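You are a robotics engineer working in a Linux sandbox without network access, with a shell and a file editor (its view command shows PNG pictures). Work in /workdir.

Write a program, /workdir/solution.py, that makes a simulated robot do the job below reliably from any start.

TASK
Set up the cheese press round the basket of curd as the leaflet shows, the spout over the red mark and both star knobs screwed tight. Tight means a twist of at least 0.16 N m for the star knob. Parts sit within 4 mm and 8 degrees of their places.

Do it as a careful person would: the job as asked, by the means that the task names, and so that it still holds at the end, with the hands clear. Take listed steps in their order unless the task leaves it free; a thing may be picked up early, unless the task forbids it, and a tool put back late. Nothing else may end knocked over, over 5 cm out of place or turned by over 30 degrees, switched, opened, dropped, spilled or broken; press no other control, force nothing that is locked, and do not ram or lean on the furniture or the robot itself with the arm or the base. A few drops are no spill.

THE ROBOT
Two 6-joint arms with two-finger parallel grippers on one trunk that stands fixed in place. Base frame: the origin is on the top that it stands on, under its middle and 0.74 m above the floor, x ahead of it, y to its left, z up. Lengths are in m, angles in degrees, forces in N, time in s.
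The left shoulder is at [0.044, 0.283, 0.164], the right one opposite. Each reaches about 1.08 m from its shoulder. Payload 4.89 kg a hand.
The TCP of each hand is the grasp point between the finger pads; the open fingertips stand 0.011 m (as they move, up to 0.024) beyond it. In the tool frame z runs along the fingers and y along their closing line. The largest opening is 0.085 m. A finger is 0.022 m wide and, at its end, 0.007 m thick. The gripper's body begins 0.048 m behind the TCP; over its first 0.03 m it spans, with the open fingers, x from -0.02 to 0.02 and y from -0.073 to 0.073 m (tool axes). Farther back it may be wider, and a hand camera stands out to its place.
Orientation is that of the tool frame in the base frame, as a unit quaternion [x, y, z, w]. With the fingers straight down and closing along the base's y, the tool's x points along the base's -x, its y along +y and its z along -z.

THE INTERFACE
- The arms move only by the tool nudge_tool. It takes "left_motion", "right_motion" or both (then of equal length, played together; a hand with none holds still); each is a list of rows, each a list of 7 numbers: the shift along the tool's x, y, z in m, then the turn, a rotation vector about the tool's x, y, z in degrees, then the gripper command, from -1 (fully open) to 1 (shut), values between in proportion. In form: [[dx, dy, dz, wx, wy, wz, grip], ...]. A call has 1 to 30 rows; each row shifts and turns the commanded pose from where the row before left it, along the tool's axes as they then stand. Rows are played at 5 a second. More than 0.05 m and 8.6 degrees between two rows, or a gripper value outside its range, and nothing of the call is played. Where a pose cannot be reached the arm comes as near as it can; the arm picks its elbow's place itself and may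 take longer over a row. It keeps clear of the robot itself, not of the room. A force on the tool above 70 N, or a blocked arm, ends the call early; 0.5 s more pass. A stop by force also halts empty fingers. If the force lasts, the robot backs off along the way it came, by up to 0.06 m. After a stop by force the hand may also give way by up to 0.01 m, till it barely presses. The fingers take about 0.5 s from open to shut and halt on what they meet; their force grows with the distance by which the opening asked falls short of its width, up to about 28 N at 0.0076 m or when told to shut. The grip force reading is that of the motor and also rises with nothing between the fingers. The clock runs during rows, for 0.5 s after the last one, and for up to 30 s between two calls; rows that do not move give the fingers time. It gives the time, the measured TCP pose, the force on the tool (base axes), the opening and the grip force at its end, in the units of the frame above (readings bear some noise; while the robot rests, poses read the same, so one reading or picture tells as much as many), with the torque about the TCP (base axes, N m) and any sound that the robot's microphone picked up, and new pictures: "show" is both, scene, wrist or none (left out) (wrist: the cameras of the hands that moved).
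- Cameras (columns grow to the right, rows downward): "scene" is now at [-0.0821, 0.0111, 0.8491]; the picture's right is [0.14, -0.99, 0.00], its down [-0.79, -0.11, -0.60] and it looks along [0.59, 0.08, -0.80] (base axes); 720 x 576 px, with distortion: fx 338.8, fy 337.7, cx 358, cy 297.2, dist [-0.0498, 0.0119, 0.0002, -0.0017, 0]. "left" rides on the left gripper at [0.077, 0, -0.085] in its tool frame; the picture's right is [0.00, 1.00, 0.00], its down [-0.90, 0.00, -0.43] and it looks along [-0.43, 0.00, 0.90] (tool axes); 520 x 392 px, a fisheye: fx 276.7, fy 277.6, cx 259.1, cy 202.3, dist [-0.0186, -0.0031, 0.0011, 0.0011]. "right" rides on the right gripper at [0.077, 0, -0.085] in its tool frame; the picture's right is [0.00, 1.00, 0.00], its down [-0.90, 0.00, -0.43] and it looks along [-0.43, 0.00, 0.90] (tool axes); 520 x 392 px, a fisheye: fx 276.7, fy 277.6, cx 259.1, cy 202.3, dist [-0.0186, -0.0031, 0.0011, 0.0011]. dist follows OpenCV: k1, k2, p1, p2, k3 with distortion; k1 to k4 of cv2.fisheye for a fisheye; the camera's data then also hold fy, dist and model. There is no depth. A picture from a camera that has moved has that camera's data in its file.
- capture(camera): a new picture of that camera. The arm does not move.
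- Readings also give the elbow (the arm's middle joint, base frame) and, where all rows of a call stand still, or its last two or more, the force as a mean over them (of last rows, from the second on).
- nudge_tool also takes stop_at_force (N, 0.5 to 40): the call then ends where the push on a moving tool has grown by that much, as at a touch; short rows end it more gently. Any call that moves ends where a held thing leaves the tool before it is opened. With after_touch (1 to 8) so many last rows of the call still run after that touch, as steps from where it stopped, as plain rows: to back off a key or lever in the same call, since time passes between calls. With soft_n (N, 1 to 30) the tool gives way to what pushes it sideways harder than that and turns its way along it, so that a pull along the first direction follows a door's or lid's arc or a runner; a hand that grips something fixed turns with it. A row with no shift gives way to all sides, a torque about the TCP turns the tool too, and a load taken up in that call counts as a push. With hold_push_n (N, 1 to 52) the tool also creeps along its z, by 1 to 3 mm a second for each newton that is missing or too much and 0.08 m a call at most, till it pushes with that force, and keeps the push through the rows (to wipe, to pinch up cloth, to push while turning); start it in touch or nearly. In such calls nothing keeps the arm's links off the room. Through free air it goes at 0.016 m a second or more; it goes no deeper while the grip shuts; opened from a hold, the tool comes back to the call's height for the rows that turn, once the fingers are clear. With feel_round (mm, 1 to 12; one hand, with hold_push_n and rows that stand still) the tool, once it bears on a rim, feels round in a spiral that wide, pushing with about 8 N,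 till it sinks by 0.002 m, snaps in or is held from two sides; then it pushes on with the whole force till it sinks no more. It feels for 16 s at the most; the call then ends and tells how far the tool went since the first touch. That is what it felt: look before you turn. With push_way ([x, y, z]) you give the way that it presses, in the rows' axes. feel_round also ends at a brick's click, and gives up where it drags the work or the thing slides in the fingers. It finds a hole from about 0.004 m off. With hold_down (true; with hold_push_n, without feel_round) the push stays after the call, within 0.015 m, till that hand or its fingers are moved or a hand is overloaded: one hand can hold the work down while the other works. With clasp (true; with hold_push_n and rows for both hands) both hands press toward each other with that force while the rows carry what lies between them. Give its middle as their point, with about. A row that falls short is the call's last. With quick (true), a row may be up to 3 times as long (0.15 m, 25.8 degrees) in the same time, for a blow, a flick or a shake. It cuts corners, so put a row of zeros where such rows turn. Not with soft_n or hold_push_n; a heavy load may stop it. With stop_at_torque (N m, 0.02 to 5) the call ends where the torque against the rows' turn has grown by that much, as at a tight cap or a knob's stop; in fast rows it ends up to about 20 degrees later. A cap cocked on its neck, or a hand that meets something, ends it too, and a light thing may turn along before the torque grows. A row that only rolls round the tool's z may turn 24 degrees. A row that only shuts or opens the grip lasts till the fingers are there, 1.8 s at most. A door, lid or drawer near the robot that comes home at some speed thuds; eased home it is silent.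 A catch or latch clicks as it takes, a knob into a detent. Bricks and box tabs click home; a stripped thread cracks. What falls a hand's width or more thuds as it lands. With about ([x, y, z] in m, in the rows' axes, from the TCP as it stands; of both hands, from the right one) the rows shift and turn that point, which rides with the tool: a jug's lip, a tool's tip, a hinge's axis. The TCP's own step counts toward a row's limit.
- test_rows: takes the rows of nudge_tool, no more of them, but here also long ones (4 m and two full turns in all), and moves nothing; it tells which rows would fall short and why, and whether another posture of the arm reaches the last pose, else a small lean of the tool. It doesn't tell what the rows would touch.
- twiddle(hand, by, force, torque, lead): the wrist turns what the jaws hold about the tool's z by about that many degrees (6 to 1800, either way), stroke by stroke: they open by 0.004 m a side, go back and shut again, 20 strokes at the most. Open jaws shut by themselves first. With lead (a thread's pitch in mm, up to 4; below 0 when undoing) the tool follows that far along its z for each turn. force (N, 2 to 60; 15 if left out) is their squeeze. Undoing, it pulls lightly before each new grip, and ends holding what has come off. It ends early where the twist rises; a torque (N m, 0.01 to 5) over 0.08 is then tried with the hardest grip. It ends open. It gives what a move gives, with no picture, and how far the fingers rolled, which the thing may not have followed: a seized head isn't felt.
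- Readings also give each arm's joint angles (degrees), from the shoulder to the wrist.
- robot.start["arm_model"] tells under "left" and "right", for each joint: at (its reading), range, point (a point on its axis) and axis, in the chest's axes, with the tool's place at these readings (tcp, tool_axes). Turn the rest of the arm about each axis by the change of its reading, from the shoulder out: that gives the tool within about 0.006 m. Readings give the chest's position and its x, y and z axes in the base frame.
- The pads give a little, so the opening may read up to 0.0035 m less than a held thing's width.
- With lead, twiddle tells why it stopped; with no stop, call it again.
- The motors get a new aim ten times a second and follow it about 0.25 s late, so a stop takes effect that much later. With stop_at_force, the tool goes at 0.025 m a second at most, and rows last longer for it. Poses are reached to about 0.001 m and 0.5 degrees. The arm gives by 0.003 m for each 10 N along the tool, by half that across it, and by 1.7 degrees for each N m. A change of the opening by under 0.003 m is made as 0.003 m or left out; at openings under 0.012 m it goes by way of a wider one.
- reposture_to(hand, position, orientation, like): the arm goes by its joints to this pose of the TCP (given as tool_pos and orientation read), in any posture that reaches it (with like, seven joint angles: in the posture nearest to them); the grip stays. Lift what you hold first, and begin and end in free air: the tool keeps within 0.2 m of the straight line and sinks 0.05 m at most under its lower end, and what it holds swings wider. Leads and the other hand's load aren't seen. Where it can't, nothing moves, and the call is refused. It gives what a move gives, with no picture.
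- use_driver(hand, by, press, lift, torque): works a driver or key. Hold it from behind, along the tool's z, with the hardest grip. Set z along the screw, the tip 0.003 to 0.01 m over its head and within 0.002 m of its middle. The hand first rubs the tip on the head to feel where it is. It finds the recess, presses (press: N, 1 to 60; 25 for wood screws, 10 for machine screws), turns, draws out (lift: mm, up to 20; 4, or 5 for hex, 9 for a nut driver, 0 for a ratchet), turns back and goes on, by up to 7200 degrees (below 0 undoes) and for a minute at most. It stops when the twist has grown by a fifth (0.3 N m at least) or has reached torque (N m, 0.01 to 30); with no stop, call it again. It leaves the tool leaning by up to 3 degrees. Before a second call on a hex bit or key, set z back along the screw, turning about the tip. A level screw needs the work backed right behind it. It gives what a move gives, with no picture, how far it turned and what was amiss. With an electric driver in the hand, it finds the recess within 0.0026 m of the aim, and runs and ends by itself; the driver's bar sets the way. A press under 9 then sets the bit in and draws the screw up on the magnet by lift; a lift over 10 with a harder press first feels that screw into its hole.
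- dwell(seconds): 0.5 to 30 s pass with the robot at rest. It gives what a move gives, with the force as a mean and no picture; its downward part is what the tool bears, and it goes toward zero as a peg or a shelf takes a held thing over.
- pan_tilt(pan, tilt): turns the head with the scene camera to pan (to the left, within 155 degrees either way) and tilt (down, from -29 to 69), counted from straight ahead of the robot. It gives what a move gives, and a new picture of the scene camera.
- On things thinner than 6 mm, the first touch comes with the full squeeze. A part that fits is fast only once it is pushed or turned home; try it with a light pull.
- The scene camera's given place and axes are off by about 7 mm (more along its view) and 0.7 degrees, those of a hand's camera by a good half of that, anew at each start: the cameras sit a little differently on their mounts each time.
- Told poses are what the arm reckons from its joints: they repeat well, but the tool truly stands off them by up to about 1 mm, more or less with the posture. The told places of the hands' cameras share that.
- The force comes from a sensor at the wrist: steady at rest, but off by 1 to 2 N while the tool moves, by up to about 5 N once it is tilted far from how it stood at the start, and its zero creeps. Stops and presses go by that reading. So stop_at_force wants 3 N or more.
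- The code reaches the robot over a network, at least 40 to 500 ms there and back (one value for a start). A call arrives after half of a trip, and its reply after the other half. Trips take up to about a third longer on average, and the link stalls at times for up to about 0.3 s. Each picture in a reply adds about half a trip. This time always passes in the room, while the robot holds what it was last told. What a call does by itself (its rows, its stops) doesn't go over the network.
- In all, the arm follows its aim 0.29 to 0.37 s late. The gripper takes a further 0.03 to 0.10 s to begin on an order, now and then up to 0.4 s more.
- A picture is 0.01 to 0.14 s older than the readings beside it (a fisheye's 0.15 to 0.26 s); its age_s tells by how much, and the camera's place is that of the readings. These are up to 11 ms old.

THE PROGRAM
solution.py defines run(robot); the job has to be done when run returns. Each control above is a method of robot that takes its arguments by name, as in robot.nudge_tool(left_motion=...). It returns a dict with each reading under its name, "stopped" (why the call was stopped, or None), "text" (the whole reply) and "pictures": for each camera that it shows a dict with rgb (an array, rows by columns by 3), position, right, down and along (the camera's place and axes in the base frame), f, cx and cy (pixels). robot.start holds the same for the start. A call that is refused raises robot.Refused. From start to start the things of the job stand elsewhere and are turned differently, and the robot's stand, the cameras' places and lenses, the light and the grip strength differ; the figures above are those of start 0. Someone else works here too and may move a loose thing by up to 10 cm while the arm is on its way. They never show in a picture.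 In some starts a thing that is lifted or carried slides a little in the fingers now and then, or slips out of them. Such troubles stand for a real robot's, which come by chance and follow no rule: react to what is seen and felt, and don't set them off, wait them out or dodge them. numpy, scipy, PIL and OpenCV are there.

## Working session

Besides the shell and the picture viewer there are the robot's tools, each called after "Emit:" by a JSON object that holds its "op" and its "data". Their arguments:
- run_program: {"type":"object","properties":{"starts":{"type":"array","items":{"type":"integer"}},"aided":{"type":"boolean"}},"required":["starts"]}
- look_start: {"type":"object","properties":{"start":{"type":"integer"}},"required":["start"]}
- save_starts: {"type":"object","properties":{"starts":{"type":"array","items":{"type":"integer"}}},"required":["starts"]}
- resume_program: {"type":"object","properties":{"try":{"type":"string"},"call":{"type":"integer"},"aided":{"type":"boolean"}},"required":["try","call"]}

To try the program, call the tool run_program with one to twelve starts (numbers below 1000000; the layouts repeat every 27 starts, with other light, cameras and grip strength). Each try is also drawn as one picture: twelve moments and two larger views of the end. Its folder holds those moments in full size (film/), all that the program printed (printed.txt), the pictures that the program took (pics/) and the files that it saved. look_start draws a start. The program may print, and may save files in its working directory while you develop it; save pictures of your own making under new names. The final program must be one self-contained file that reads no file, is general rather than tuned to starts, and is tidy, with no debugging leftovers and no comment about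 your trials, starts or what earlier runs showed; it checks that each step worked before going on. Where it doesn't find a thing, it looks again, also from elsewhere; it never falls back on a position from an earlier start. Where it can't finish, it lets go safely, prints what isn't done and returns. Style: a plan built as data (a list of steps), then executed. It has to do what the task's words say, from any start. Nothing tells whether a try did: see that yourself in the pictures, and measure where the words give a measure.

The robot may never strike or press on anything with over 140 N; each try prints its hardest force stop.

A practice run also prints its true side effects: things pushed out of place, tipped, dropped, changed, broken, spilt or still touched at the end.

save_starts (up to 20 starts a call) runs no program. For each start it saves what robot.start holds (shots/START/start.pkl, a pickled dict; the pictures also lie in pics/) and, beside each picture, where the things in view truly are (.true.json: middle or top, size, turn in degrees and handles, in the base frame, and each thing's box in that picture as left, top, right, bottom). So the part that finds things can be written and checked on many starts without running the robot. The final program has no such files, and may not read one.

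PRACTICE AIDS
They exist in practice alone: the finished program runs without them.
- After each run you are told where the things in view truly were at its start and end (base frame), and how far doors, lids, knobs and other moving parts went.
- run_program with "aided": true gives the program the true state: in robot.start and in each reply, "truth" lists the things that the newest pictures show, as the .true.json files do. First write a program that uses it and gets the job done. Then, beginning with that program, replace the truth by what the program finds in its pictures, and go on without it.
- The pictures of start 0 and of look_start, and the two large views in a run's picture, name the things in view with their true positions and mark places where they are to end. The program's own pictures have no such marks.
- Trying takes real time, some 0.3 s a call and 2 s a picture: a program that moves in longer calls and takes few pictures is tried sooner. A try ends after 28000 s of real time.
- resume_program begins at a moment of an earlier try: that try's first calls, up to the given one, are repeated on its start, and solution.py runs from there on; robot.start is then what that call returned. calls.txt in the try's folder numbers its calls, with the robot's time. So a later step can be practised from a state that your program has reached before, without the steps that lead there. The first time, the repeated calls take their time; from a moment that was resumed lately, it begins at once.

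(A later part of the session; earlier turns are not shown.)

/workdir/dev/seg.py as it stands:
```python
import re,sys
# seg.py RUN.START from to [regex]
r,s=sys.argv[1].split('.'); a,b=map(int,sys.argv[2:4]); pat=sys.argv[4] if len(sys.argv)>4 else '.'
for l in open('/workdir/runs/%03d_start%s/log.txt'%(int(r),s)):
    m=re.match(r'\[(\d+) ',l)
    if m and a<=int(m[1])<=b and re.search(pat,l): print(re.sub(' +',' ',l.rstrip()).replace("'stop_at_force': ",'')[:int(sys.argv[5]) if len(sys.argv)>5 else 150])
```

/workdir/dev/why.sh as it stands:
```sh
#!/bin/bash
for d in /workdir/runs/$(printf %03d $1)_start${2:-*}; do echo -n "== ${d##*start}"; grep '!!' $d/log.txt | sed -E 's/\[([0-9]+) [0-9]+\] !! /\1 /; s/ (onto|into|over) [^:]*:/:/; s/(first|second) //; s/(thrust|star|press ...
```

Emit:
{"op": "run_program", "data": {"starts": [128,129,130,131,132,134,135,136,137,138,139,140]}}

```text
start 128: the program ran to its end; ended at 837 s after 286 calls; force stops 0; side effects: none; picture: runs/030_start128/film.png
truly, at the start (base frame, m): cheese press base middle [0.355, 0.025, 0.096], turned 32.0 degrees; whey pan middle [0.18, -0.268, 0.027], turned 134.0 degrees; curd basket middle [0.064, -0.171, 0.061], turned 44.0 degrees; pressing disc middle [0.588, 0.131, 0.039], turned 41.0 degrees; pressing block middle [0.523, 0.207, 0.041], turned 41.0 degrees; cross bar middle [0.631, 0.281, 0.034], turned 131.0 degrees; thrust collar middle [0.185, -0.123, 0.025], turned 44.0 degrees; thrust collar middle [0.136, -0.073, 0.025], turned 44.0 degrees; star knob middle [0.444, 0.251, 0.028], turned 41.0 degrees; star knob middle [0.497, 0.297, 0.028], turned 41.0 degrees; cheese press leaflet middle [0.165, 0.257, 0.133], turned 55.0 degrees; cheese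 press right board middle [0.574, 0.231, 0.012], turned 41.0 degrees
truly, at the end (base frame, m): cheese press base middle [0.353, 0.024, 0.096], turned 31.0 degrees; whey pan middle [0.361, 0.012, 0.038], turned 30.0 degrees; curd basket middle [0.353, 0.026, 0.076], turned 15.0 degrees; pressing disc middle [0.353, 0.027, 0.104], turned 69.0 degrees; pressing block middle [0.353, 0.027, 0.118], turned 40.0 degrees; cross bar middle [0.354, 0.025, 0.153], turned 31.0 degrees; thrust collar middle [0.272, -0.025, 0.172], turned 18.0 degrees; thrust collar middle [0.434, 0.074, 0.172], turned -12.0 degrees; star knob middle [0.435, 0.074, 0.194], turned -156.0 degrees; star knob middle [0.272, -0.025, 0.194], turned -155.0 degrees; cheese press leaflet middle [0.165, 0.257, 0.133], turned 55.0 degrees
The press is set up.

start 129: the program ran to its end; ended at 1033 s after 370 calls; force stops 0; side effects: none; picture: runs/030_start129/film.png
truly, at the start (base frame, m): cheese press base middle [0.353, 0.045, 0.096], turned 48.0 degrees; whey pan middle [0.193, -0.236, 0.027], turned 137.0 degrees; curd basket middle [0.073, -0.144, 0.061], turned 47.0 degrees; pressing disc middle [0.585, 0.151, 0.039], turned 38.0 degrees; pressing block middle [0.523, 0.229, 0.041], turned 38.0 degrees; cross bar middle [0.635, 0.298, 0.034], turned 128.0 degrees; thrust collar middle [0.192, -0.091, 0.025], turned 47.0 degrees; thrust collar middle [0.141, -0.043, 0.025], turned 47.0 degrees; star knob middle [0.447, 0.278, 0.028], turned 38.0 degrees; star knob middle [0.502, 0.321, 0.028], turned 38.0 degrees; cheese press leaflet middle [0.166, 0.257, 0.133], turned 49.0 degrees; cheese press right board middle [0.576, 0.252, 0.012], turned 38.0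 degrees
truly, at the end (base frame, m): cheese press base middle [0.351, 0.046, 0.096], turned 47.0 degrees; whey pan middle [0.363, 0.036, 0.038], turned 47.0 degrees; curd basket middle [0.352, 0.046, 0.076], turned 33.0 degrees; pressing disc middle [0.353, 0.045, 0.104], turned 24.0 degrees; pressing block middle [0.353, 0.046, 0.118], turned 52.0 degrees; cross bar middle [0.351, 0.046, 0.153], turned 47.0 degrees; thrust collar middle [0.287, -0.023, 0.172], turned 44.0 degrees; thrust collar middle [0.417, 0.115, 0.172], turned -26.0 degrees; star knob middle [0.416, 0.115, 0.194], turned -154.0 degrees; star knob middle [0.287, -0.024, 0.194], turned -150.0 degrees
The press is set up.

start 130: the program ran to its end; ended at 978 s after 299 calls; force stops 0; side effects: none; picture: runs/030_start130/film.png
truly, at the start (base frame, m): cheese press base middle [0.321, 0.06, 0.096], turned 31.0 degrees; whey pan middle [0.156, -0.264, 0.027], turned 130.0 degrees; curd basket middle [0.048, -0.159, 0.061], turned 40.0 degrees; pressing disc middle [0.597, 0.142, 0.039], turned 42.0 degrees; pressing block middle [0.53, 0.216, 0.041], turned 42.0 degrees; cross bar middle [0.636, 0.292, 0.034], turned 132.0 degrees; thrust collar middle [0.172, -0.12, 0.025], turned 40.0 degrees; thrust collar middle [0.127, -0.066, 0.025], turned 40.0 degrees; star knob middle [0.45, 0.258, 0.028], turned 42.0 degrees; star knob middle [0.502, 0.305, 0.028], turned 42.0 degrees; cheese press leaflet middle [0.151, 0.241, 0.133], turned 53.0 degrees; cheese press right board middle [0.58, 0.241, 0.012], turned 42.0 degrees
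truly, at the end (base frame, m): cheese press base middle [0.321, 0.058, 0.096], turned 30.0 degrees; whey pan middle [0.327, 0.045, 0.038], turned 31.0 degrees; curd basket middle [0.319, 0.059, 0.076], turned 56.0 degrees; pressing disc middle [0.32, 0.059, 0.104], turned 72.0 degrees; pressing block middle [0.32, 0.059, 0.118], turned 71.0 degrees; cross bar middle [0.321, 0.058, 0.153], turned 30.0 degrees; thrust collar middle [0.239, 0.01, 0.172], turned 70.0 degrees; thrust collar middle [0.403, 0.106, 0.172], turned -103.0 degrees; star knob middle [0.402, 0.106, 0.194], turned -156.0 degrees; star knob middle [0.239, 0.01, 0.194], turned -159.0 degrees
The press is set up.

start 131: the program ran to its end; ended at 992 s after 388 calls; force stops 0; side effects: none; picture: runs/030_start131/film.png
truly, at the start (base frame, m): cheese press base middle [0.424, -0.002, 0.096], turned 47.0 degrees; whey pan middle [0.228, -0.235, 0.027], turned 135.0 degrees; curd basket middle [0.112, -0.139, 0.061], turned 45.0 degrees; pressing disc middle [0.641, 0.114, 0.039], turned 47.0 degrees; pressing block middle [0.567, 0.182, 0.041], turned 47.0 degrees; cross bar middle [0.666, 0.268, 0.034], turned 137.0 degrees; thrust collar middle [0.232, -0.09, 0.025], turned 45.0 degrees; thrust collar middle [0.183, -0.04, 0.025], turned 45.0 degrees; star knob middle [0.484, 0.217, 0.028], turned 47.0 degrees; star knob middle [0.531, 0.269, 0.028], turned 47.0 degrees; cheese press leaflet middle [0.185, 0.226, 0.133], turned 45.0 degrees; cheese press right board middle [0.615, 0.212, 0.012], turned 47.0 degrees
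truly, at the end (base frame, m): cheese press base middle [0.418, -0.005, 0.096], turned 49.0 degrees; whey pan middle [0.43, -0.016, 0.038], turned 49.0 degrees; curd basket middle [0.418, -0.006, 0.076], turned 36.0 degrees; pressing disc middle [0.418, -0.005, 0.104], turned 34.0 degrees; pressing block middle [0.419, -0.005, 0.118], turned 66.0 degrees; cross bar middle [0.418, -0.005, 0.153], turned -131.0 degrees; thrust collar middle [0.48, 0.067, 0.172], turned 66.0 degrees; thrust collar middle [0.356, -0.077, 0.172], turned 35.0 degrees; star knob middle [0.356, -0.077, 0.194], turned -165.0 degrees; star knob middle [0.481, 0.066, 0.194], turned 178.0 degrees
The press is set up.

start 132: the program ran to its end; ended at 859 s after 278 calls; force stops 0; side effects: none; picture: runs/030_start132/film.png
truly, at the start (base frame, m): cheese press base middle [0.366, 0.048, 0.096], turned 36.0 degrees; whey pan middle [0.173, -0.266, 0.027], turned 129.0 degrees; curd basket middle [0.067, -0.158, 0.061], turned 39.0 degrees; pressing disc middle [0.597, 0.149, 0.039], turned 48.0 degrees; pressing block middle [0.523, 0.217, 0.041], turned 48.0 degrees; cross bar middle [0.622, 0.303, 0.034], turned 138.0 degrees; thrust collar middle [0.192, -0.122, 0.025], turned 39.0 degrees; thrust collar middle [0.148, -0.068, 0.025], turned 39.0 degrees; star knob middle [0.44, 0.252, 0.028], turned 48.0 degrees; star knob middle [0.487, 0.304, 0.028], turned 48.0 degrees; cheese press leaflet middle [0.172, 0.261, 0.133], turned 52.0 degrees; cheese press right board middle [0.571, 0.247, 0.012], turned 48.0 degrees
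truly, at the end (base frame, m): cheese press base middle [0.365, 0.046, 0.096], turned 36.0 degrees; whey pan middle [0.375, 0.034, 0.038], turned 36.0 degrees; curd basket middle [0.366, 0.047, 0.076], turned 21.0 degrees; pressing disc middle [0.367, 0.048, 0.104], turned 79.0 degrees; pressing block middle [0.367, 0.048, 0.118], turned 51.0 degrees; cross bar middle [0.366, 0.046, 0.153], turned -144.0 degrees; thrust collar middle [0.289, -0.01, 0.172], turned 44.0 degrees; thrust collar middle [0.442, 0.103, 0.172], turned 45.0 degrees; star knob middle [0.289, -0.01, 0.194], turned -147.0 degrees; star knob middle [0.442, 0.102, 0.194], turned 77.0 degrees; cheese press leaflet middle [0.172, 0.261, 0.133], turned 52.0 degrees
The press is set up.

start 134: the program ran to its end; ended at 1018 s after 320 calls; force stops 0; side effects: none; picture: runs/030_start134/film.png
truly, at the start (base frame, m): cheese press base middle [0.514, 0.093, 0.096], turned 97.0 degrees; whey pan middle [0.625, -0.245, 0.027], turned 180.0 degrees; curd basket middle [0.475, -0.26, 0.061], turned 90.0 degrees; pressing disc middle [0.629, 0.341, 0.039], turned 95.0 degrees; pressing block middle [0.53, 0.332, 0.041], turned 95.0 degrees; cross bar middle [0.532, 0.462, 0.034], turned -175.0 degrees; thrust collar middle [0.525, -0.14, 0.025], turned 90.0 degrees; thrust collar middle [0.455, -0.139, 0.025], turned 90.0 degrees; star knob middle [0.448, 0.294, 0.028], turned 95.0 degrees; star knob middle [0.441, 0.363, 0.028], turned 95.0 degrees; cheese press left board middle [0.555, -0.215, 0.014], turned 90.0 degrees; cheese press leaflet middle [0.197, 0.064, 0.133], turned 100.0 degrees; cheese press right board middle [0.539, 0.388, 0.012], turned 95.0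 degrees
truly, at the end (base frame, m): cheese press base middle [0.513, 0.093, 0.096], turned 97.0 degrees; whey pan middle [0.528, 0.096, 0.038], turned 98.0 degrees; curd basket middle [0.512, 0.095, 0.076], turned 156.0 degrees; pressing disc middle [0.512, 0.094, 0.104], turned 70.0 degrees; pressing block middle [0.512, 0.094, 0.118], turned 71.0 degrees; cross bar middle [0.512, 0.093, 0.153], turned 97.0 degrees; thrust collar middle [0.502, 0.187, 0.172], turned 87.0 degrees; thrust collar middle [0.524, -0.001, 0.172], turned 86.0 degrees; star knob middle [0.502, 0.187, 0.194], turned -93.0 degrees; star knob middle [0.524, -0.001, 0.194], turned 121.0 degrees; cheese press leaflet middle [0.196, 0.062, 0.133], turned 100.0 degrees
The press is set up.

start 135: the program ran to its end; ended at 905 s after 324 calls; force stops 0; side effects: none; picture: runs/030_start135/film.png
truly, at the start (base frame, m): cheese press base middle [0.482, 0.093, 0.096], turned 92.0 degrees; whey pan middle [0.621, -0.223, 0.027], turned 179.0 degrees; curd basket middle [0.47, -0.235, 0.061], turned 89.0 degrees; pressing disc middle [0.631, 0.346, 0.039], turned 100.0 degrees; pressing block middle [0.533, 0.328, 0.041], turned 100.0 degrees; cross bar middle [0.525, 0.459, 0.034], turned -170.0 degrees; thrust collar middle [0.523, -0.116, 0.025], turned 89.0 degrees; thrust collar middle [0.453, -0.114, 0.025], turned 89.0 degrees; star knob middle [0.454, 0.284, 0.028], turned 100.0 degrees; star knob middle [0.442, 0.353, 0.028], turned 100.0 degrees; cheese press left board middle [0.551, -0.192, 0.014], turned 89.0 degrees; cheese press leaflet middle [0.202, 0.122, 0.133], turned 101.0 degrees; cheese press right board middle [0.538, 0.385, 0.012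], turned 100.0 degrees
truly, at the end (base frame, m): cheese press base middle [0.481, 0.094, 0.096], turned 93.0 degrees; whey pan middle [0.496, 0.096, 0.038], turned 93.0 degrees; curd basket middle [0.481, 0.095, 0.076], turned 154.0 degrees; pressing disc middle [0.481, 0.096, 0.104], turned 71.0 degrees; pressing block middle [0.482, 0.096, 0.118], turned 72.0 degrees; cross bar middle [0.48, 0.094, 0.153], turned 93.0 degrees; thrust collar middle [0.487, -0.001, 0.172], turned 90.0 degrees; thrust collar middle [0.476, 0.188, 0.172], turned 88.0 degrees; star knob middle [0.476, 0.188, 0.194], turned -106.0 degrees; star knob middle [0.486, -0.001, 0.194], turned 132.0 degrees; cheese press leaflet middle [0.202, 0.123, 0.133], turned 101.0 degrees
The press is set up.

start 136: the program ran to its end; ended at 985 s after 331 calls; force stops 0; side effects: none; picture: runs/030_start136/film.png
truly, at the start (base frame, m): cheese press base middle [0.415, -0.006, 0.096], turned 36.0 degrees; whey pan middle [0.206, -0.283, 0.027], turned 124.0 degrees; curd basket middle [0.108, -0.168, 0.061], turned 34.0 degrees; pressing disc middle [0.642, 0.119, 0.039], turned 41.0 degrees; pressing block middle [0.576, 0.194, 0.041], turned 41.0 degrees; cross bar middle [0.684, 0.268, 0.034], turned 131.0 degrees; thrust collar middle [0.236, -0.142, 0.025], turned 34.0 degrees; thrust collar middle [0.196, -0.084, 0.025], turned 34.0 degrees; star knob middle [0.497, 0.238, 0.028], turned 41.0 degrees; star knob middle [0.55, 0.284, 0.028], turned 41.0 degrees; cheese press right board middle [0.627, 0.219, 0.012], turned 41.0 degrees; cheese press leaflet middle [0.213, 0.244, 0.133], turned 46.0 degrees
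truly, at the end (base frame, m): cheese press base middle [0.414, -0.007, 0.096], turned 35.0 degrees; whey pan middle [0.422, -0.02, 0.038], turned 34.0 degrees; curd basket middle [0.414, -0.008, 0.076], turned 8.0 degrees; pressing disc middle [0.414, -0.008, 0.104], turned 13.0 degrees; pressing block middle [0.414, -0.009, 0.118], turned 43.0 degrees; cross bar middle [0.413, -0.008, 0.153], turned -145.0 degrees; thrust collar middle [0.336, -0.063, 0.172], turned 35.0 degrees; thrust collar middle [0.491, 0.047, 0.172], turned 15.0 degrees; star knob middle [0.491, 0.048, 0.194], turned -167.0 degrees; star knob middle [0.336, -0.062, 0.194], turned -166.0 degrees; cheese press leaflet middle [0.213, 0.244, 0.133], turned 46.0 degrees
The press is set up.

start 137: the program ran to its end; ended at 846 s after 280 calls; force stops 0; side effects: none; picture: runs/030_start137/film.png
truly, at the start (base frame, m): cheese press base middle [0.379, 0.037, 0.096], turned 50.0 degrees; whey pan middle [0.202, -0.234, 0.027], turned 143.0 degrees; curd basket middle [0.073, -0.156, 0.061], turned 53.0 degrees; pressing disc middle [0.582, 0.154, 0.039], turned 42.0 degrees; pressing block middle [0.515, 0.228, 0.041], turned 42.0 degrees; cross bar middle [0.622, 0.304, 0.034], turned 132.0 degrees; thrust collar middle [0.185, -0.09, 0.025], turned 53.0 degrees; thrust collar middle [0.129, -0.048, 0.025], turned 53.0 degrees; star knob middle [0.436, 0.271, 0.028], turned 42.0 degrees; star knob middle [0.488, 0.318, 0.028], turned 42.0 degrees; blue t-shirt middle [0.672, 0.718, 0.035], its own corners (two of the hem, then the upper outer ends) [[0.708, 0.719, 0.005], [0.659, 0.685, 0.005], [0.629, 0.631, 0.005], [0.671, 0.781, 0.005]], the middle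 of its top edge [0.654, 0.717, 0.062], 20% lying open; washing tub middle [0.668, 0.704, 0.03], turned 45.0 degrees
truly, at the end (base frame, m): cheese press base middle [0.38, 0.033, 0.096], turned 49.0 degrees; whey pan middle [0.391, 0.022, 0.038], turned 49.0 degrees; curd basket middle [0.379, 0.031, 0.076], turned 45.0 degrees; pressing disc middle [0.379, 0.032, 0.104], turned 27.0 degrees; pressing block middle [0.379, 0.032, 0.118], turned 62.0 degrees; cross bar middle [0.38, 0.033, 0.153], turned 50.0 degrees; thrust collar middle [0.318, -0.039, 0.172], turned 62.0 degrees; thrust collar middle [0.442, 0.105, 0.172], turned -5.0 degrees; star knob middle [0.442, 0.105, 0.194], turned -164.0 degrees; star knob middle [0.318, -0.039, 0.194], turned 179.0 degrees; blue t-shirt middle [0.672, 0.718, 0.035], its own corners (two of the hem, then the upper outer ends) [[0.708, 0.719, 0.005], [0.659, 0.685, 0.005], [0.629, 0.631, 0.005], [0.671, 0.781, 0.005]], the middle of its top edge [0.654, 0.717, 0.062], 20% lying open; washing tub middle [0.668, 0.704, 0.03], turned 45.0 degrees
The press is set up.

start 138: the program ran to its end; ended at 829 s after 302 calls; force stops 0; side effects: none; picture: runs/030_start138/film.png
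truly, at the start (base frame, m): cheese press base middle [0.342, 0.04, 0.096], turned 45.0 degrees; whey pan middle [0.191, -0.253, 0.027], turned 130.0 degrees; curd basket middle [0.084, -0.148, 0.061], turned 40.0 degrees; pressing disc middle [0.581, 0.149, 0.039], turned 50.0 degrees; pressing block middle [0.505, 0.214, 0.041], turned 50.0 degrees; cross bar middle [0.601, 0.303, 0.034], turned 140.0 degrees; thrust collar middle [0.208, -0.109, 0.025], turned 40.0 degrees; thrust collar middle [0.163, -0.056, 0.025], turned 40.0 degrees; star knob middle [0.421, 0.246, 0.028], turned 50.0 degrees; star knob middle [0.467, 0.299, 0.028], turned 50.0 degrees; cheese press leaflet middle [0.172, 0.257, 0.133], turned 48.0 degrees; cheese press right board middle [0.553, 0.246, 0.012], turned 50.0 degrees
truly, at the end (base frame, m): cheese press base middle [0.341, 0.039, 0.096], turned 45.0 degrees; whey pan middle [0.351, 0.027, 0.038], turned 45.0 degrees; curd basket middle [0.34, 0.038, 0.076], turned 27.0 degrees; pressing disc middle [0.34, 0.037, 0.104], turned 26.0 degrees; pressing block middle [0.339, 0.038, 0.118], turned 62.0 degrees; cross bar middle [0.341, 0.038, 0.153], turned -135.0 degrees; thrust collar middle [0.409, 0.106, 0.172], turned 54.0 degrees; thrust collar middle [0.274, -0.029, 0.172], turned 29.0 degrees; star knob middle [0.274, -0.029, 0.194], turned -154.0 degrees; star knob middle [0.408, 0.106, 0.194], turned -154.0 degrees
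The press is set up.

start 139: the program ran to its end; ended at 878 s after 318 calls; force stops 0; side effects: none; picture: runs/030_start139/film.png
truly, at the start (base frame, m): cheese press base middle [0.423, -0.005, 0.096], turned 47.0 degrees; whey pan middle [0.208, -0.28, 0.027], turned 129.0 degrees; curd basket middle [0.102, -0.173, 0.061], turned 39.0 degrees; pressing disc middle [0.639, 0.135, 0.039], turned 47.0 degrees; pressing block middle [0.566, 0.203, 0.041], turned 47.0 degrees; cross bar middle [0.665, 0.288, 0.034], turned 137.0 degrees; thrust collar middle [0.227, -0.136, 0.025], turned 39.0 degrees; thrust collar middle [0.183, -0.082, 0.025], turned 39.0 degrees; star knob middle [0.483, 0.239, 0.028], turned 47.0 degrees; star knob middle [0.531, 0.29, 0.028], turned 47.0 degrees; cheese press right board middle [0.614, 0.233, 0.012], turned 47.0 degrees; cheese press leaflet middle [0.19, 0.213, 0.133], turned 48.0 degrees; folded green t-shirt middle [0.904, 0.466, 0.052], turned 45.0 degrees
truly, at the end (base frame, m): cheese press base middle [0.422, -0.006, 0.096], turned 47.0 degrees; whey pan middle [0.433, -0.017, 0.038], turned 46.0 degrees; curd basket middle [0.422, -0.006, 0.076], turned 25.0 degrees; pressing disc middle [0.422, -0.006, 0.104], turned -82.0 degrees; pressing block middle [0.422, -0.005, 0.118], turned 61.0 degrees; cross bar middle [0.422, -0.006, 0.153], turned -133.0 degrees; thrust collar middle [0.357, -0.075, 0.172], turned 58.0 degrees; thrust collar middle [0.487, 0.063, 0.172], turned 27.0 degrees; star knob middle [0.357, -0.076, 0.194], turned -168.0 degrees; star knob middle [0.487, 0.063, 0.194], turned -167.0 degrees
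The press is set up.

start 140: the program ran to its end; ended at 887 s after 297 calls; force stops 0; side effects: none; picture: runs/030_start140/film.png
truly, at the start (base frame, m): cheese press base middle [0.392, 0.026, 0.096], turned 57.0 degrees; whey pan middle [0.214, -0.289, 0.027], turned 127.0 degrees; curd basket middle [0.111, -0.179, 0.061], turned 37.0 degrees; pressing disc middle [0.653, 0.112, 0.039], turned 50.0 degrees; pressing block middle [0.576, 0.176, 0.041], turned 50.0 degrees; cross bar middle [0.67, 0.266, 0.034], turned 140.0 degrees; thrust collar middle [0.237, -0.146, 0.025], turned 37.0 degrees; thrust collar middle [0.195, -0.091, 0.025], turned 37.0 degrees; star knob middle [0.491, 0.207, 0.028], turned 50.0 degrees; star knob middle [0.536, 0.261, 0.028], turned 50.0 degrees; cheese press right board middle [0.623, 0.209, 0.012], turned 50.0 degrees; cheese press leaflet middle [0.205, 0.231, 0.133], turned 47.0 degrees
truly, at the end (base frame, m): cheese press base middle [0.391, 0.025, 0.096], turned 57.0 degrees; whey pan middle [0.404, 0.017, 0.038], turned 57.0 degrees; curd basket middle [0.391, 0.026, 0.076], turned 37.0 degrees; pressing disc middle [0.391, 0.026, 0.104], turned 39.0 degrees; pressing block middle [0.391, 0.026, 0.118], turned 44.0 degrees; cross bar middle [0.391, 0.025, 0.153], turned -123.0 degrees; thrust collar middle [0.339, -0.054, 0.172], turned 32.0 degrees; thrust collar middle [0.443, 0.104, 0.172], turned 9.0 degrees; star knob middle [0.443, 0.104, 0.194], turned -99.0 degrees; star knob middle [0.339, -0.055, 0.194], turned -160.0 degrees
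The press is set up.
```

```bash
cd /workdir; dev/why.sh 30; for d in runs/030_start*; do echo -n "${d##*start}: "; grep -c . $d/log.txt | tr '\n' ' '; grep -E "twidd" $d/log.txt | wc -l | tr '\n' ' '; grep -E "Mz" $d/log.txt | tail -40 | awk '{for(i=1;i<=NF;i++) if($i=="Mz") printf "%s ",$(i+1)}' | tr ' ' '\n' | sort -g | tail -3 | tr '\n' ' '; echo; done; ls runs/030_start128; cat runs/030_start128/printed.txt
```

```text
== 128 | 286 The press is set up. | 286 real 1353 cpu 18
== 129 | 30 pan: pan is not where it was | 370 The press is set up. | 370 real 1598 cpu 23
== 130 | 47 basket: basket is not where it was | 299 The press is set up. | 299 real 1505 cpu 26
== 131 | 343 knob tight: knob is not tight | 388 The press is set up. | 388 real 1618 cpu 19
== 132 | 278 The press is set up. | 278 real 1353 cpu 18
== 134 | 320 The press is set up. | 320 real 1517 cpu 26
== 135 | 324 The press is set up. | 324 real 1407 cpu 28
== 136 | 331 The press is set up. | 331 real 1543 cpu 19
== 137 | 280 The press is set up. | 280 real 1370 cpu 17
== 138 | 75 disc: right arm did not arrive (stopped in row 6 (right h | 185 knob: knob is not where it was | 302 The press is set up. | 302 real 1347 cpu 27
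== 139 | 68 disc: disc is not where it was | 318 The press is set up. | 318 real 1369 cpu 27
== 140 | 198 knob: knob cannot be reached | 297 The press is set up. | 297 real 1409 cpu 25
128: 446 6 0.25 0.27 0.28 
129: 590 6 0.27 0.28 0.3 
130: 461 6 0.26 0.28 0.3 
131: 537 7 0.26 0.26 0.29 
132: 441 6 0.25 0.26 0.29 
134: 462 6 0.28 0.3 0.33 
135: 467 6 0.25 0.26 0.29 
136: 522 6 0.25 0.27 0.28 
137: 439 6 0.23 0.26 0.28 
138: 471 6 0.23 0.23 0.27 
139: 488 6 0.22 0.24 0.24 
140: 473 6 0.25 0.25 0.27 
calls.pkl
calls.txt
film
film.png
fits.pkl
log.txt
pics
printed.txt
solution.py
states.pkl
views.pkl
The press is set up.
```

View /workdir/runs/030_start134/film.png

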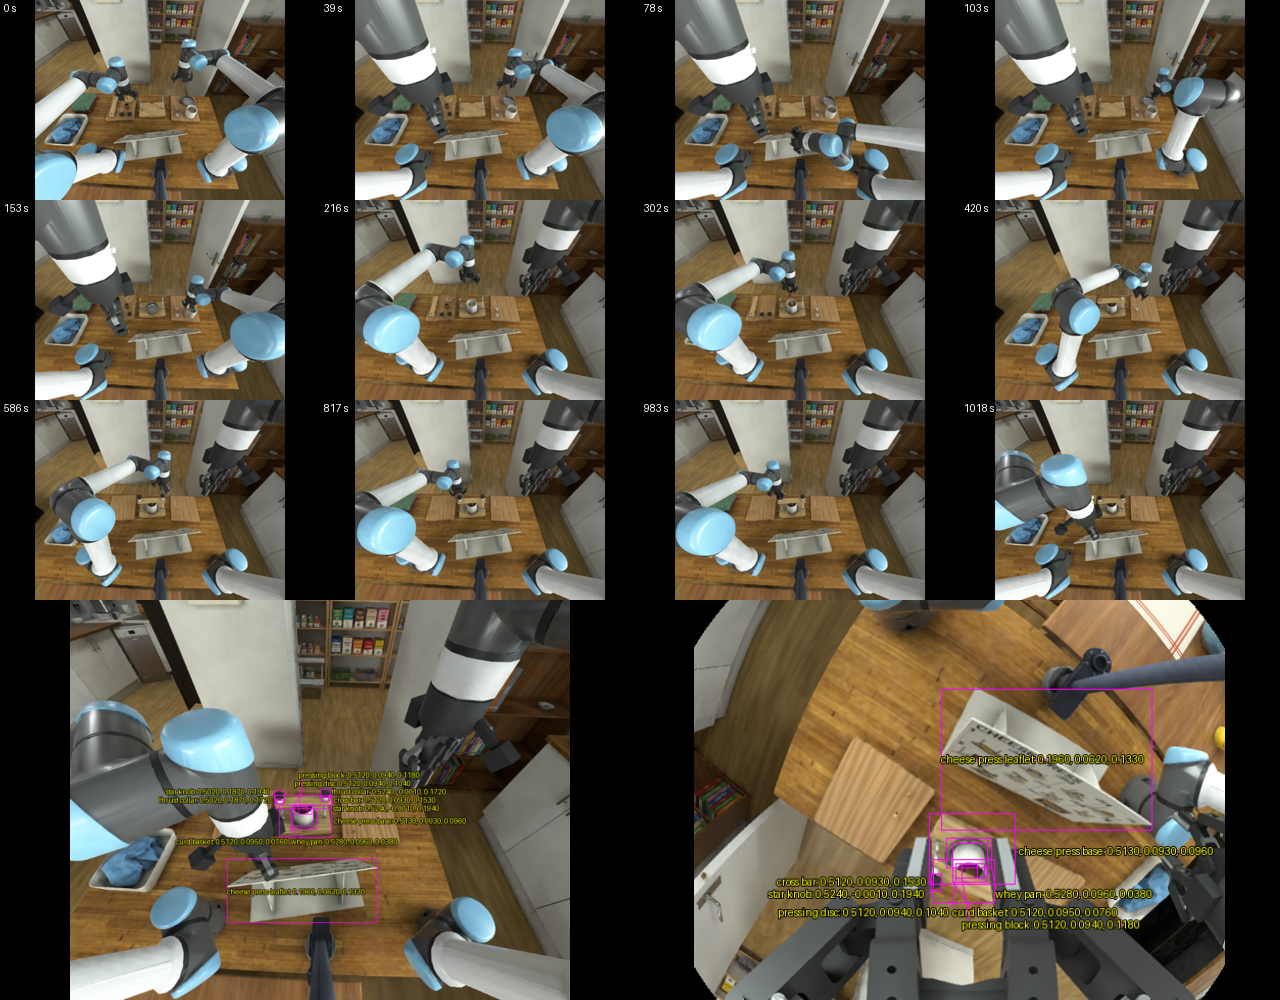

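```bash
cd /workdir; grep -n -A400 "carry_out first star knob screwed" runs/030_start131/log.txt | grep -v "fit" | cut -c1-190 | awk 'NR<=200' | sed -E 's/\{[^}]*\}//; s/^[0-9]+.//' | awk '{k=$0} /nudge 3/{n++; if(n%4!=1) next} {print}' | head -70
```

```text
[226 462] > carry_out first star knob screwed down
[227 463]    r nudge 1  [0.4865, 0.0655, 0.2601] F [-0.8, -0.6, -0.2] Mz 0.0 gap 0.0553   
[231 474]    r nudge 9  [0.3578, -0.0727, 0.2208] F [-0.3, -0.3, 0.5] Mz 0.02 gap 0.0553   
[232 540]    r twidd 0  [0.3585, -0.0712, 0.2181] F [-0.1, -0.2, 0.1] Mz 0.02 gap 0.0511   900.0
[233 602]    r twidd 0  [0.3576, -0.0719, 0.2166] F [-0.3, 0.3, 0.6] Mz 0.02 gap 0.0517   620.0
[234 615]    r twidd 0  [0.3575, -0.0719, 0.2169] F [-0.1, -0.1, 0.3] Mz 0.02 gap 0.0517 the twist at the wrist rose to the torque asked for  16.0
[235 616]    r nudge 1  [0.3575, -0.0719, 0.2169] F [0.0, 0.2, 0.5] Mz 0.01 gap 0.0556   
[236 618] > carry_out second star knob screwed down
[237 619]    r nudge 1  [0.3574, -0.0714, 0.2618] F [-0.4, -0.4, 0.2] Mz 0.01 gap 0.0556   
[241 627]    r nudge 9  [0.4867, 0.0655, 0.2195] F [0.1, 0.9, 0.5] Mz 0.03 gap 0.0556   
[242 695]    r twidd 0  [0.4876, 0.0661, 0.2164] F [-0.5, 0.0, 0.3] Mz 0.02 gap 0.0511   900.0
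[243 761]    r twidd 0  [0.4882, 0.0662, 0.2142] F [-0.9, 0.0, 0.6] Mz 0.01 gap 0.0511   900.0
[244 775]    r twidd 0  [0.4879, 0.0659, 0.2147] F [0.0, -0.2, 0.8] Mz 0.03 gap 0.0517 the twist at the wrist rose to the torque asked for  40.0
[245 777]    r nudge 1  [0.4879, 0.0659, 0.2147] F [-0.6, -0.2, 0.9] Mz 0.02 gap 0.0556   
[246 778] > carry_out first star knob tight
[247 779]    r nudge 1  [0.4877, 0.0648, 0.2595] F [-0.6, 0.8, 0.5] Mz 0.01 gap 0.0556   
[251 787]    r nudge 10  [0.3561, -0.0767, 0.2156] F [-0.3, -0.2, 0.9] Mz 0.04 gap 0.0556   
[252 788]    r nudge 3  [0.3562, -0.0767, 0.2157] F [-0.4, 0.2, 1.0] Mz 0.03 gap 0.0556   
[253 790]    r nudge 1  [0.3563, -0.0754, 0.2166] F [-1.0, 3.1, 2.6] Mz 0.01 gap 0.0347   
[260 798]    r nudge 3  [0.3563, -0.0752, 0.2166] F [-0.4, 3.6, 2.8] Mz 0.06 gap 0.0347   
[268 807]    r nudge 3  [0.3562, -0.075, 0.2165] F [-0.2, 3.7, 2.6] Mz 0.06 gap 0.0344   
[276 817]    r nudge 3  [0.3561, -0.0748, 0.2164] F [-0.1, 7.4, 2.3] Mz 0.07 gap 0.0344   
[284 826]    r nudge 3  [0.356, -0.0747, 0.2163] F [-0.2, 7.3, 3.0] Mz 0.09 gap 0.0344   
[292 836]    r nudge 3  [0.3561, -0.0747, 0.2163] F [-0.1, 6.9, 2.2] Mz 0.06 gap 0.0344   
[300 846]    r nudge 3  [0.3562, -0.0747, 0.2163] F [0.2, 7.4, 2.0] Mz 0.07 gap 0.0344   
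[308 855]    r nudge 3  [0.3561, -0.0748, 0.2162] F [0.3, 3.4, 2.5] Mz 0.06 gap 0.0344   
[316 864]    r nudge 3  [0.3561, -0.0749, 0.2162] F [0.0, 3.9, 3.4] Mz 0.04 gap 0.0344   
[324 874]    r nudge 3  [0.3561, -0.0751, 0.2162] F [-0.8, 5.6, 2.9] Mz 0.05 gap 0.0344   
[332 884]    r nudge 3  [0.3563, -0.075, 0.2161] F [0.2, 5.1, 2.6] Mz 0.06 gap 0.0344   
[334 886]    r nudge 1  [0.3564, -0.075, 0.2161] F [-0.2, 0.4, 0.4] Mz 0.03 gap 0.0556   
[336 888]    r nudge 1  [0.3563, -0.076, 0.2604] F [-0.2, 0.3, 0.7] Mz 0.02 gap 0.0556   
[340 898]    r nudge 9  [0.3535, -0.0781, 0.2155] F [0.3, 0.4, 1.3] Mz 0.03 gap 0.0556   
[341 925]    r twidd 0  [0.3559, -0.0767, 0.2158] F [-0.2, 0.6, -0.1] Mz 0.01 gap 0.0517 the twist at the wrist rose to the torque asked for  182.0
[342 926]    r nudge 1  [0.3559, -0.0767, 0.2157] F [-0.1, 0.4, -0.1] Mz 0.0 gap 0.0556   
[343 928] !! first star knob tight: the star knob is not tight
[344 929]    r nudge 1  [0.356, -0.0768, 0.2609] F [-0.9, 0.0, 0.2] Mz 0.01 gap 0.0556   
[348 936]    r nudge 9  [0.3541, -0.0785, 0.2147] F [-0.8, 0.3, 0.9] Mz 0.03 gap 0.0556   
[350 938]    r nudge 1  [0.354, -0.0781, 0.2151] F [-2.0, 2.3, 1.8] Mz 0.1 gap 0.0353   
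[355 945]    r nudge 3  [0.354, -0.078, 0.2151] F [-0.1, 5.5, 1.4] Mz 0.16 gap 0.0353   
[362 953]    r nudge 1  [0.3539, -0.0778, 0.215] F [-0.5, 0.2, 0.5] Mz 0.02 gap 0.0556   
[363 955] > carry_out second star knob tight
[364 956]    r nudge 1  [0.3541, -0.0788, 0.259] F [-0.4, 0.3, 0.4] Mz 0.0 gap 0.0556   
[368 964]    r nudge 10  [0.4792, 0.0653, 0.2134] F [-0.2, 0.4, 0.8] Mz 0.03 gap 0.0556   
[369 966]    r nudge 3  [0.4791, 0.0653, 0.2135] F [-0.2, 0.2, 1.1] Mz 0.03 gap 0.0556   
[370 967]    r nudge 1  [0.4792, 0.0662, 0.2141] F [0.6, 3.3, 0.5] Mz 0.05 gap 0.0347   
[377 976]    r nudge 3  [0.4792, 0.0663, 0.214] F [0.2, 3.9, 0.5] Mz 0.21 gap 0.0347   
[385 985]    r nudge 3  [0.4792, 0.0664, 0.214] F [0.6, 3.5, 1.0] Mz 0.29 gap 0.0347   
[386 987]    r nudge 1  [0.4792, 0.0656, 0.2139] F [-0.5, 0.3, 0.7] Mz 0.02 gap 0.0553   
[387 988] > carry_out leaflet back in its place
[387 988] > carry_out hands clear
[388 992]    parked right (0.3215,-0.1166,0.4504,y-150.5,t0.1) [ 29.8 -13.2  86.1  72.9  90.1   0.3]
[388 992] !! The press is set up.
[388 992] !! real 1618 cpu 19
```

```bash
cd /workdir/dev; python3 seg.py 030.138 66 100 '' 200 | head -60; echo ------; python3 seg.py 030.140 190 206 '' 200 | head -40
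```

```text
[66 143] fit pressing disc 1 (0.5810,0.1490,0.0158,y1.5,t0.0) d [ 0.4 -0.3 -0.1] q0.88 s1.00
[68 146] fit pressing disc 2 (0.5810,0.1490,0.0157,y2.6,t0.0) d [-0.1 -0. -0.3] q0.86 s0.96
[68 146] fit pressing disc 2 (0.5833,0.1534,0.0001,y1.0,t0.0) d [-1.7 2.2 0.1] q0.35 s1.00
[68 146] fit pressing disc 2 (0.5810,0.1490,0.0157,y2.5,t0.0) d [-0. -0. -0.3] q0.86 s0.96
[68 146] fit pressing disc 2 (0.5812,0.1491,0.0151,y2.8,t0.0) d [ 0.2 0.1 -0.6] q0.87 s0.96
[68 146] fit pressing disc 2 (0.5810,0.1491,0.0155,y3.5,t0.0) d [ 0.1 0. -0.2] q0.87 s0.95
[70 149] r nudge 9 {4.0} [0.5811, 0.1487, 0.0651] F [-0.2, 0.0, 0.4] Mz 0.03 gap 0.0361
[71 150] fit pressing disc 1 (0.5805,0.1488,0.0157,y3.5,t0.0) d [-0.5 -0.3 0. ] q0.59 s0.85
[72 151] r nudge 1 [0.5811, 0.1488, 0.0654] F [-0.2, 0.2, 0.4] Mz 0.02 gap 0.0201
[73 153] > insert right pressing disc (0.5805,0.1488,0.0647,y-146.5,t0.0) lean 0 spin 300 tilt None w 0.02 score 0.054
[74 155] r nudge 15 [0.5701, 0.1463, 0.2608] F [-0.4, 0.2, -0.7] Mz 0.0 gap 0.0 stopped in row 6 (right hand): the held thing left the tool; the commanded pose is now the measured one thud
[74 155] > set_down right pressing disc (0.5805,0.1488,0.0647,y-146.5,t0.0) lean 0 spin 300 tilt None w 0.02 score 0.054
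[75 156] !! pressing disc into the basket: the right arm did not arrive (stopped in row 6 (right hand): the held thing left the tool; the commanded pose is now the measured one)
[77 158] find board ['(0.5524,0.2464,0.0001,y49.4,t0.0)q1.00 s0.90', '(0.5126,0.2347,0.0000,y139.5,t0.0)q0.48 s0.96']
[79 162] find board ['(0.5520,0.2462,0.0001,y49.4,t0.0)q1.00 s0.81', '(0.6621,0.3400,-0.0000,y139.3,t0.0)q0.60 s0.93', '(0.5434,0.2016,0.0000,y139.4,t0.0)q0.52 s0.90']
[79 162] fallen pressing disc ['(0.5816,0.1476,0.0161,y0.6,t0.0)T0 q0.96 s1.00']
[79 162] note_fallen + ['pressing disc(0.5816,0.1476,0.0161,y0.6,t0.0)T0'] - []
[79 162] > take right pressing disc (0.5816,0.1476,0.0651,y-149.4,t0.0) lean 0 spin 300 tilt None w 0.02 score 0.054
[80 166] r nudge 1 [0.5692, 0.1451, 0.2803] F [-0.2, 0.4, -0.1] Mz 0.01 gap 0.0361
[82 171] fit pressing disc 1 (0.5815,0.1473,0.0159,y1.7,t0.0) d [-0.1 -0.3 -0.2] q0.90 s1.00
[84 173] fit pressing disc 2 (0.5815,0.1472,0.0157,y3.0,t0.0) d [-0.1 -0.1 -0.3] q0.88 s0.96
[84 173] fit pressing disc 2 (0.5844,0.1522,0.0001,y1.4,t0.0) d [-1.1 2.6 0.1] q0.35 s0.99
[84 173] fit pressing disc 2 (0.5815,0.1472,0.0158,y3.1,t0.0) d [-0.1 -0.1 -0.3] q0.87 s0.96
[84 173] fit pressing disc 2 (0.5817,0.1473,0.0152,y3.3,t0.0) d [ 0.2 0.1 -0.5] q0.89 s0.96
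[84 173] fit pressing disc 2 (0.5816,0.1473,0.0155,y3.8,t0.0) d [ 0.1 0. -0.2] q0.89 s0.96
[86 176] r nudge 9 {4.0} [0.582, 0.147, 0.0646] F [0.1, -0.1, 0.1] Mz 0.03 gap 0.0361
[87 177] fit pressing disc 1 (0.5812,0.1472,0.0158,y3.8,t0.0) d [-0.4 -0. 0. ] q0.56 s0.85
[88 178] r nudge 1 [0.582, 0.1469, 0.0647] F [-0.2, -0.4, 0.4] Mz 0.03 gap 0.0198
[89 180] > insert right pressing disc (0.5812,0.1472,0.0647,y-146.2,t0.0) lean 0 spin 300 tilt None w 0.02 score 0.054
[91 185] fit pressing disc 1 (0.3412,0.0412,0.2275,y75.3,t0.1) d [ 0. 0. -6.9] q0.52 s0.82
[91 185] fit pressing disc 1 (0.3412,0.0412,0.2274,y75.3,t0.1) d [ 0. -0. -2.9] q0.52 s0.82
[91 185] fit pressing disc 1 (0.3410,0.0411,0.2267,y75.3,t0.1) d [-0.2 -0.1 0.4] q0.61 s0.80
[91 185] fit pressing disc 1 (0.3410,0.0411,0.2267,y75.3,t0.1) d [-0.2 -0. 4.3] q0.59 s0.80
[91 185] fit press 1 (0.3418,0.0403,-0.0000,y45.2,t0.0) d [ 0.3 0.2 -0. ] q0.93 s0.81
[93 193] r nudge 18 {6} [0.341, 0.0402, 0.1854] F [0.2, -0.5, -0.6] Mz 0.02 gap 0.0198
[94 194] fit pressing disc 1 (0.3404,0.0413,0.1302,y-14.7,t0.2) d [-0.3 1. -6.5] q0.55 s0.81
[94 194] fit pressing disc 1 (0.3404,0.0413,0.1301,y-14.7,t0.2) d [-0.3 1. -2.5] q0.55 s0.81
[94 194] fit pressing disc 1 (0.3404,0.0413,0.1301,y-14.7,t0.2) d [-0.3 1. 1.5] q0.54 s0.81
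[94 194] fit pressing disc 1 (0.3404,0.0413,0.1301,y-14.7,t0.2) d [-0.3 1. 5.5] q0.55 s0.81
[94 194] fit press 2 (0.3419,0.0404,0.0001,y45.3,t0.0) d [0.1 0. 0.1] q0.92 s0.70
[95 194] settle [-0.4 0.7 5.1] -> [-0.4 -0.4 0.4] [-0.34 -0.04 0.02]
[96 200] r nudge 27 {4.0} [0.3413, 0.039, 0.138] F [0.3, -0.3, 0.3] Mz 0.02 gap 0.0198 TOUCH
[97 201] r nudge 1 [0.3413, 0.039, 0.138] F [0.5, 0.2, 0.0] Mz 0.02 gap 0.0365
[98 204] > check_seat right (-0.0008,0.0008,0.0810,y-60.0,t0.0)
[99 204] fit press 1 (0.3416,0.0402,0.0002,y45.4,t0.0) d [-0.3 -0.2 0.2] q0.89 s0.67
[99 204] fit disc's peg 1 (0.3404,0.0390,0.0810,y-14.5,t0.0) d [-0.1 -1.2 -0. ] q0.88 s1.00
[99 204] > carry_out pressing block over the disc's peg
[99 204] > take right pressing block (0.5049,0.2143,0.0700,y-149.7,t0.0) lean 0 spin 330 tilt None w 0.0396 score 0.055
[100 206] r nudge 1 [0.3412, 0.0394, 0.2353] F [0.1, 0.7, -0.9] Mz -0.02 gap 0.0555
------
[190 405] settle [0.2 0.2 4. ] -> [ 0. -0.1 0. ] [-0.02 0.23 0.22]
[191 406] r nudge 7 {4.0} [0.3414, -0.0542, 0.2194] F [4.3, -0.8, -2.1] Mz 0.03 gap 0.0344 TOUCH
[191 406] > start_thread
[192 413] r nudge 30 {'hold_push_n': 4} [0.3403, -0.0543, 0.2183] F [-3.5, 3.0, 4.3] Mz 0.04 gap 0.0344
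[193 416] r nudge 9 {'hold_push_n': 4} [0.3413, -0.0539, 0.2181] F [2.4, 1.4, 5.0] Mz 0.03 gap 0.0344
[194 417] r nudge 3 [0.3413, -0.0539, 0.2181] F [2.4, 2.0, 4.6] Mz -0.04 gap 0.0344
[195 418] r nudge 8 {5} [0.3413, -0.0539, 0.2181] F [0.3, 0.3, 0.4] Mz -0.01 gap 0.0344 TOUCH
[197 421] r nudge 1 [0.3413, -0.0539, 0.2181] F [-0.2, -0.1, 0.0] Mz 0.01 gap 0.0552
[198 423] > carry_out second star knob onto its rod
[198 423] !! second star knob onto its rod: the star knob cannot be reached
[200 432] find board ['(0.6229,0.2104,-0.0000,y50.7,t0.0)q1.00 s0.90', '(0.7013,0.3058,0.0000,y50.6,t0.0)q0.48 s0.83']
[202 436] find board ['(0.6233,0.2095,0.0001,y50.6,t0.0)q1.00 s0.71']
[202 436] fallen star knob ['(0.4917,0.2081,0.0111,y-9.5,t0.0)T0 q0.97 s1.00']
[202 436] note_fallen + ['star knob(0.4917,0.2081,0.0111,y-9.5,t0.0)T0'] - []
[202 436] > take right star knob (0.4917,0.2081,0.0411,y170.5,t0.0) lean 0 spin 135 tilt None w 0.0344 score 0.054
[203 443] r nudge 1 [0.4925, 0.208, 0.2795] F [0.2, -0.2, 0.1] Mz -0.02 gap 0.0552
[205 449] fit star knob 1 (0.4921,0.2076,0.0112,y-9.0,t0.0) d [ 0.4 -0.5 0.1] q0.94 s1.00
```

```bash
cd /workdir/dev; grep -E "note_standing|note_board|note_fallen|check_loose" ../runs/030_start140/log.txt | cut -c1-330; python3 seg.py 030.140 203 225 '' 170 | head -40; grep -h "note_standing" ../runs/030_start*/log.txt ../runs/028_start*/log.txt | grep -oE "[a-z ]+\([-0-9.]+,[-0-9.]+,[-0-9.]+" | sed -E 's/\([-0-9.]+,[-0-9.]+,/ /' | awk '{z=$NF; $NF=""; printf "%s %.3f\n",$0,z}' | sed 's/-0.000/0.000/' | sort | uniq -c
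```

```text
[16 36]    note_standing + ['thrust collar(0.2370,-0.1459,0.0160,y0.0,t0.0)T0', 'whey pan(0.2027,-0.2979,0.0161,y37.3,t0.0)T0', 'curd basket(0.1114,-0.1787,0.0160,y0.2,t0.0)T0', 'thrust collar(0.1942,-0.0903,0.0160,y-0.0,t0.0)T0'] - []
[18 43]    note_fallen + [] - []
[20 52]    note_standing + ['star knob(0.5354,0.2607,0.0160,y50.4,t0.0)T0', 'star knob(0.4923,0.2079,0.0001,y-9.2,t0.0)T0', 'pressing block(0.5756,0.1769,0.0160,y0.2,t0.0)T0', 'cross bar(0.6703,0.2674,0.0240,y140.6,t0.0)T0', 'pressing disc(0.6535,0.1132,0.0160,y0.3,t0.0)T0'] - []
[202 436]    note_fallen + ['star knob(0.4917,0.2081,0.0111,y-9.5,t0.0)T0'] - []
[203 443] r nudge 1 [0.4925, 0.208, 0.2795] F [0.2, -0.2, 0.1] Mz -0.02 gap 0.0552
[205 449] fit star knob 1 (0.4921,0.2076,0.0112,y-9.0,t0.0) d [ 0.4 -0.5 0.1] q0.94 s1.00
[207 452] fit star knob 2 (0.4904,0.2080,0.0156,y-9.1,t0.0) d [-0.1 0.2 -0.4] q0.98 s1.00
[207 452] fit star knob 2 (0.4969,0.2073,0.0001,y-9.3,t0.0) d [1.2 0.4 0.1] q0.40 s1.00
[207 452] fit star knob 2 (0.4924,0.2077,0.0116,y-9.5,t0.0) d [0.2 0.1 0.5] q0.84 s1.00
[207 452] fit star knob 2 (0.4911,0.2080,0.0143,y-9.2,t0.0) d [ 0.6 -0.1 -1.2] q0.99 s1.00
[207 452] fit star knob 2 (0.4906,0.2080,0.0152,y-9.1,t0.0) d [ 0.1 -0. -0.3] q0.97 s1.00
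[209 455] r nudge 9 {4.0} [0.4906, 0.2075, 0.0456] F [-0.1, -0.3, 0.3] Mz 0.01 gap 0.0552
[210 456] fit star knob 1 (0.4905,0.2082,0.0152,y-9.2,t0.0) d [-0.1 0.1 -0.3] q0.87 s1.00
[211 458] r nudge 1 [0.4907, 0.2075, 0.046] F [-0.3, -0.6, 2.6] Mz -0.01 gap 0.0344
[212 460] > insert right star knob (0.4905,0.2082,0.0456,y170.8,t0.0) lean 0 spin 135 tilt None w 0.0344 score 0.054
[214 467] fit star knob 1 (0.4434,0.1065,0.2342,y102.4,t0.3) d [-0.7 -0.1 -0.8] q0.70 s0.86
[214 467] fit star knob 1 (0.4434,0.1065,0.2341,y102.4,t0.3) d [-0.7 -0.1 3.2] q0.70 s0.86
[214 467] fit star knob 1 (0.4437,0.1066,0.2241,y101.8,t0.3) d [-0.4 -0.1 -2.9] q0.28 s0.86
[214 467] fit star knob 1 (0.4443,0.1067,0.2237,y101.1,t0.3) d [0.2 0. 0.7] q0.27 s0.86
[214 467] fit star knob 1 (0.4435,0.1059,0.2350,y102.6,t0.3) d [-0.6 -0.8 -0. ] q0.73 s0.84
[214 467] fit press 1 (0.3927,0.0252,-0.0001,y57.6,t0.0) d [ 0.3 -0.9 -0.1] q0.69 s0.44
[216 472] r nudge 4 {6} [0.4425, 0.1055, 0.2292] F [-0.1, 0.0, -0.1] Mz 0.0 gap 0.0344
[217 473] fit star knob 1 (0.4430,0.1052,0.1985,y-167.6,t0.2) d [ 0.1 -0.4 -1. ] q0.75 s0.86
[217 473] fit star knob 1 (0.4430,0.1052,0.1985,y-167.6,t0.2) d [ 0.1 -0.4 3. ] q0.75 s0.86
[217 473] fit star knob 1 (0.4430,0.1052,0.1887,y-167.6,t0.2) d [ 0.1 -0.4 -2.8] q0.30 s0.86
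[217 473] fit star knob 1 (0.4430,0.1052,0.1887,y-167.6,t0.2) d [ 0.1 -0.4 1.2] q0.30 s0.86
[217 473] fit star knob 1 (0.4437,0.1055,0.1995,y-167.6,t0.2) d [ 0.8 -0.1 0. ] q0.70 s0.86
[217 473] fit press 2 (0.3928,0.0253,-0.0002,y57.6,t0.0) d [ 0.1 0.1 -0.2] q0.72 s0.40
[218 474] settle [-0.2 0. 4.5] -> [-0. -0.1 -0.5] [-0.13 0.1 0.2 ]
[219 476] r nudge 6 {4.0} [0.443, 0.1065, 0.2209] F [2.2, 4.9, -2.2] Mz 0.01 gap 0.0344 TOUCH
[219 476] > start_thread
[220 482] r nudge 30 {'hold_push_n': 4} [0.4446, 0.1058, 0.2198] F [1.5, 6.6, 4.1] Mz 0.02 gap 0.0344
[221 485] r nudge 8 {'hold_push_n': 4} [0.4447, 0.1059, 0.2195] F [7.9, 6.8, 3.9] Mz 0.04 gap 0.0344
[222 486] r nudge 3 [0.4446, 0.1059, 0.2195] F [7.8, 6.7, 3.8] Mz 0.02 gap 0.0344
[223 488] r nudge 8 {5} [0.4444, 0.106, 0.2196] F [4.6, 2.7, -0.9] Mz 0.01 gap 0.0344 TOUCH
[225 491] r nudge 1 [0.4443, 0.1061, 0.2195] F [-0.1, 0.0, 0.5] Mz 0.0 gap 0.0552
     24 cross bar  0.024
     24 curd basket  0.016
     24 pressing block  0.016
      1 pressing disc  0.000
     23 pressing disc  0.016
      1 star knob  0.000
     47 star knob  0.016
     48 thrust collar  0.016
     24 whey pan  0.016
```

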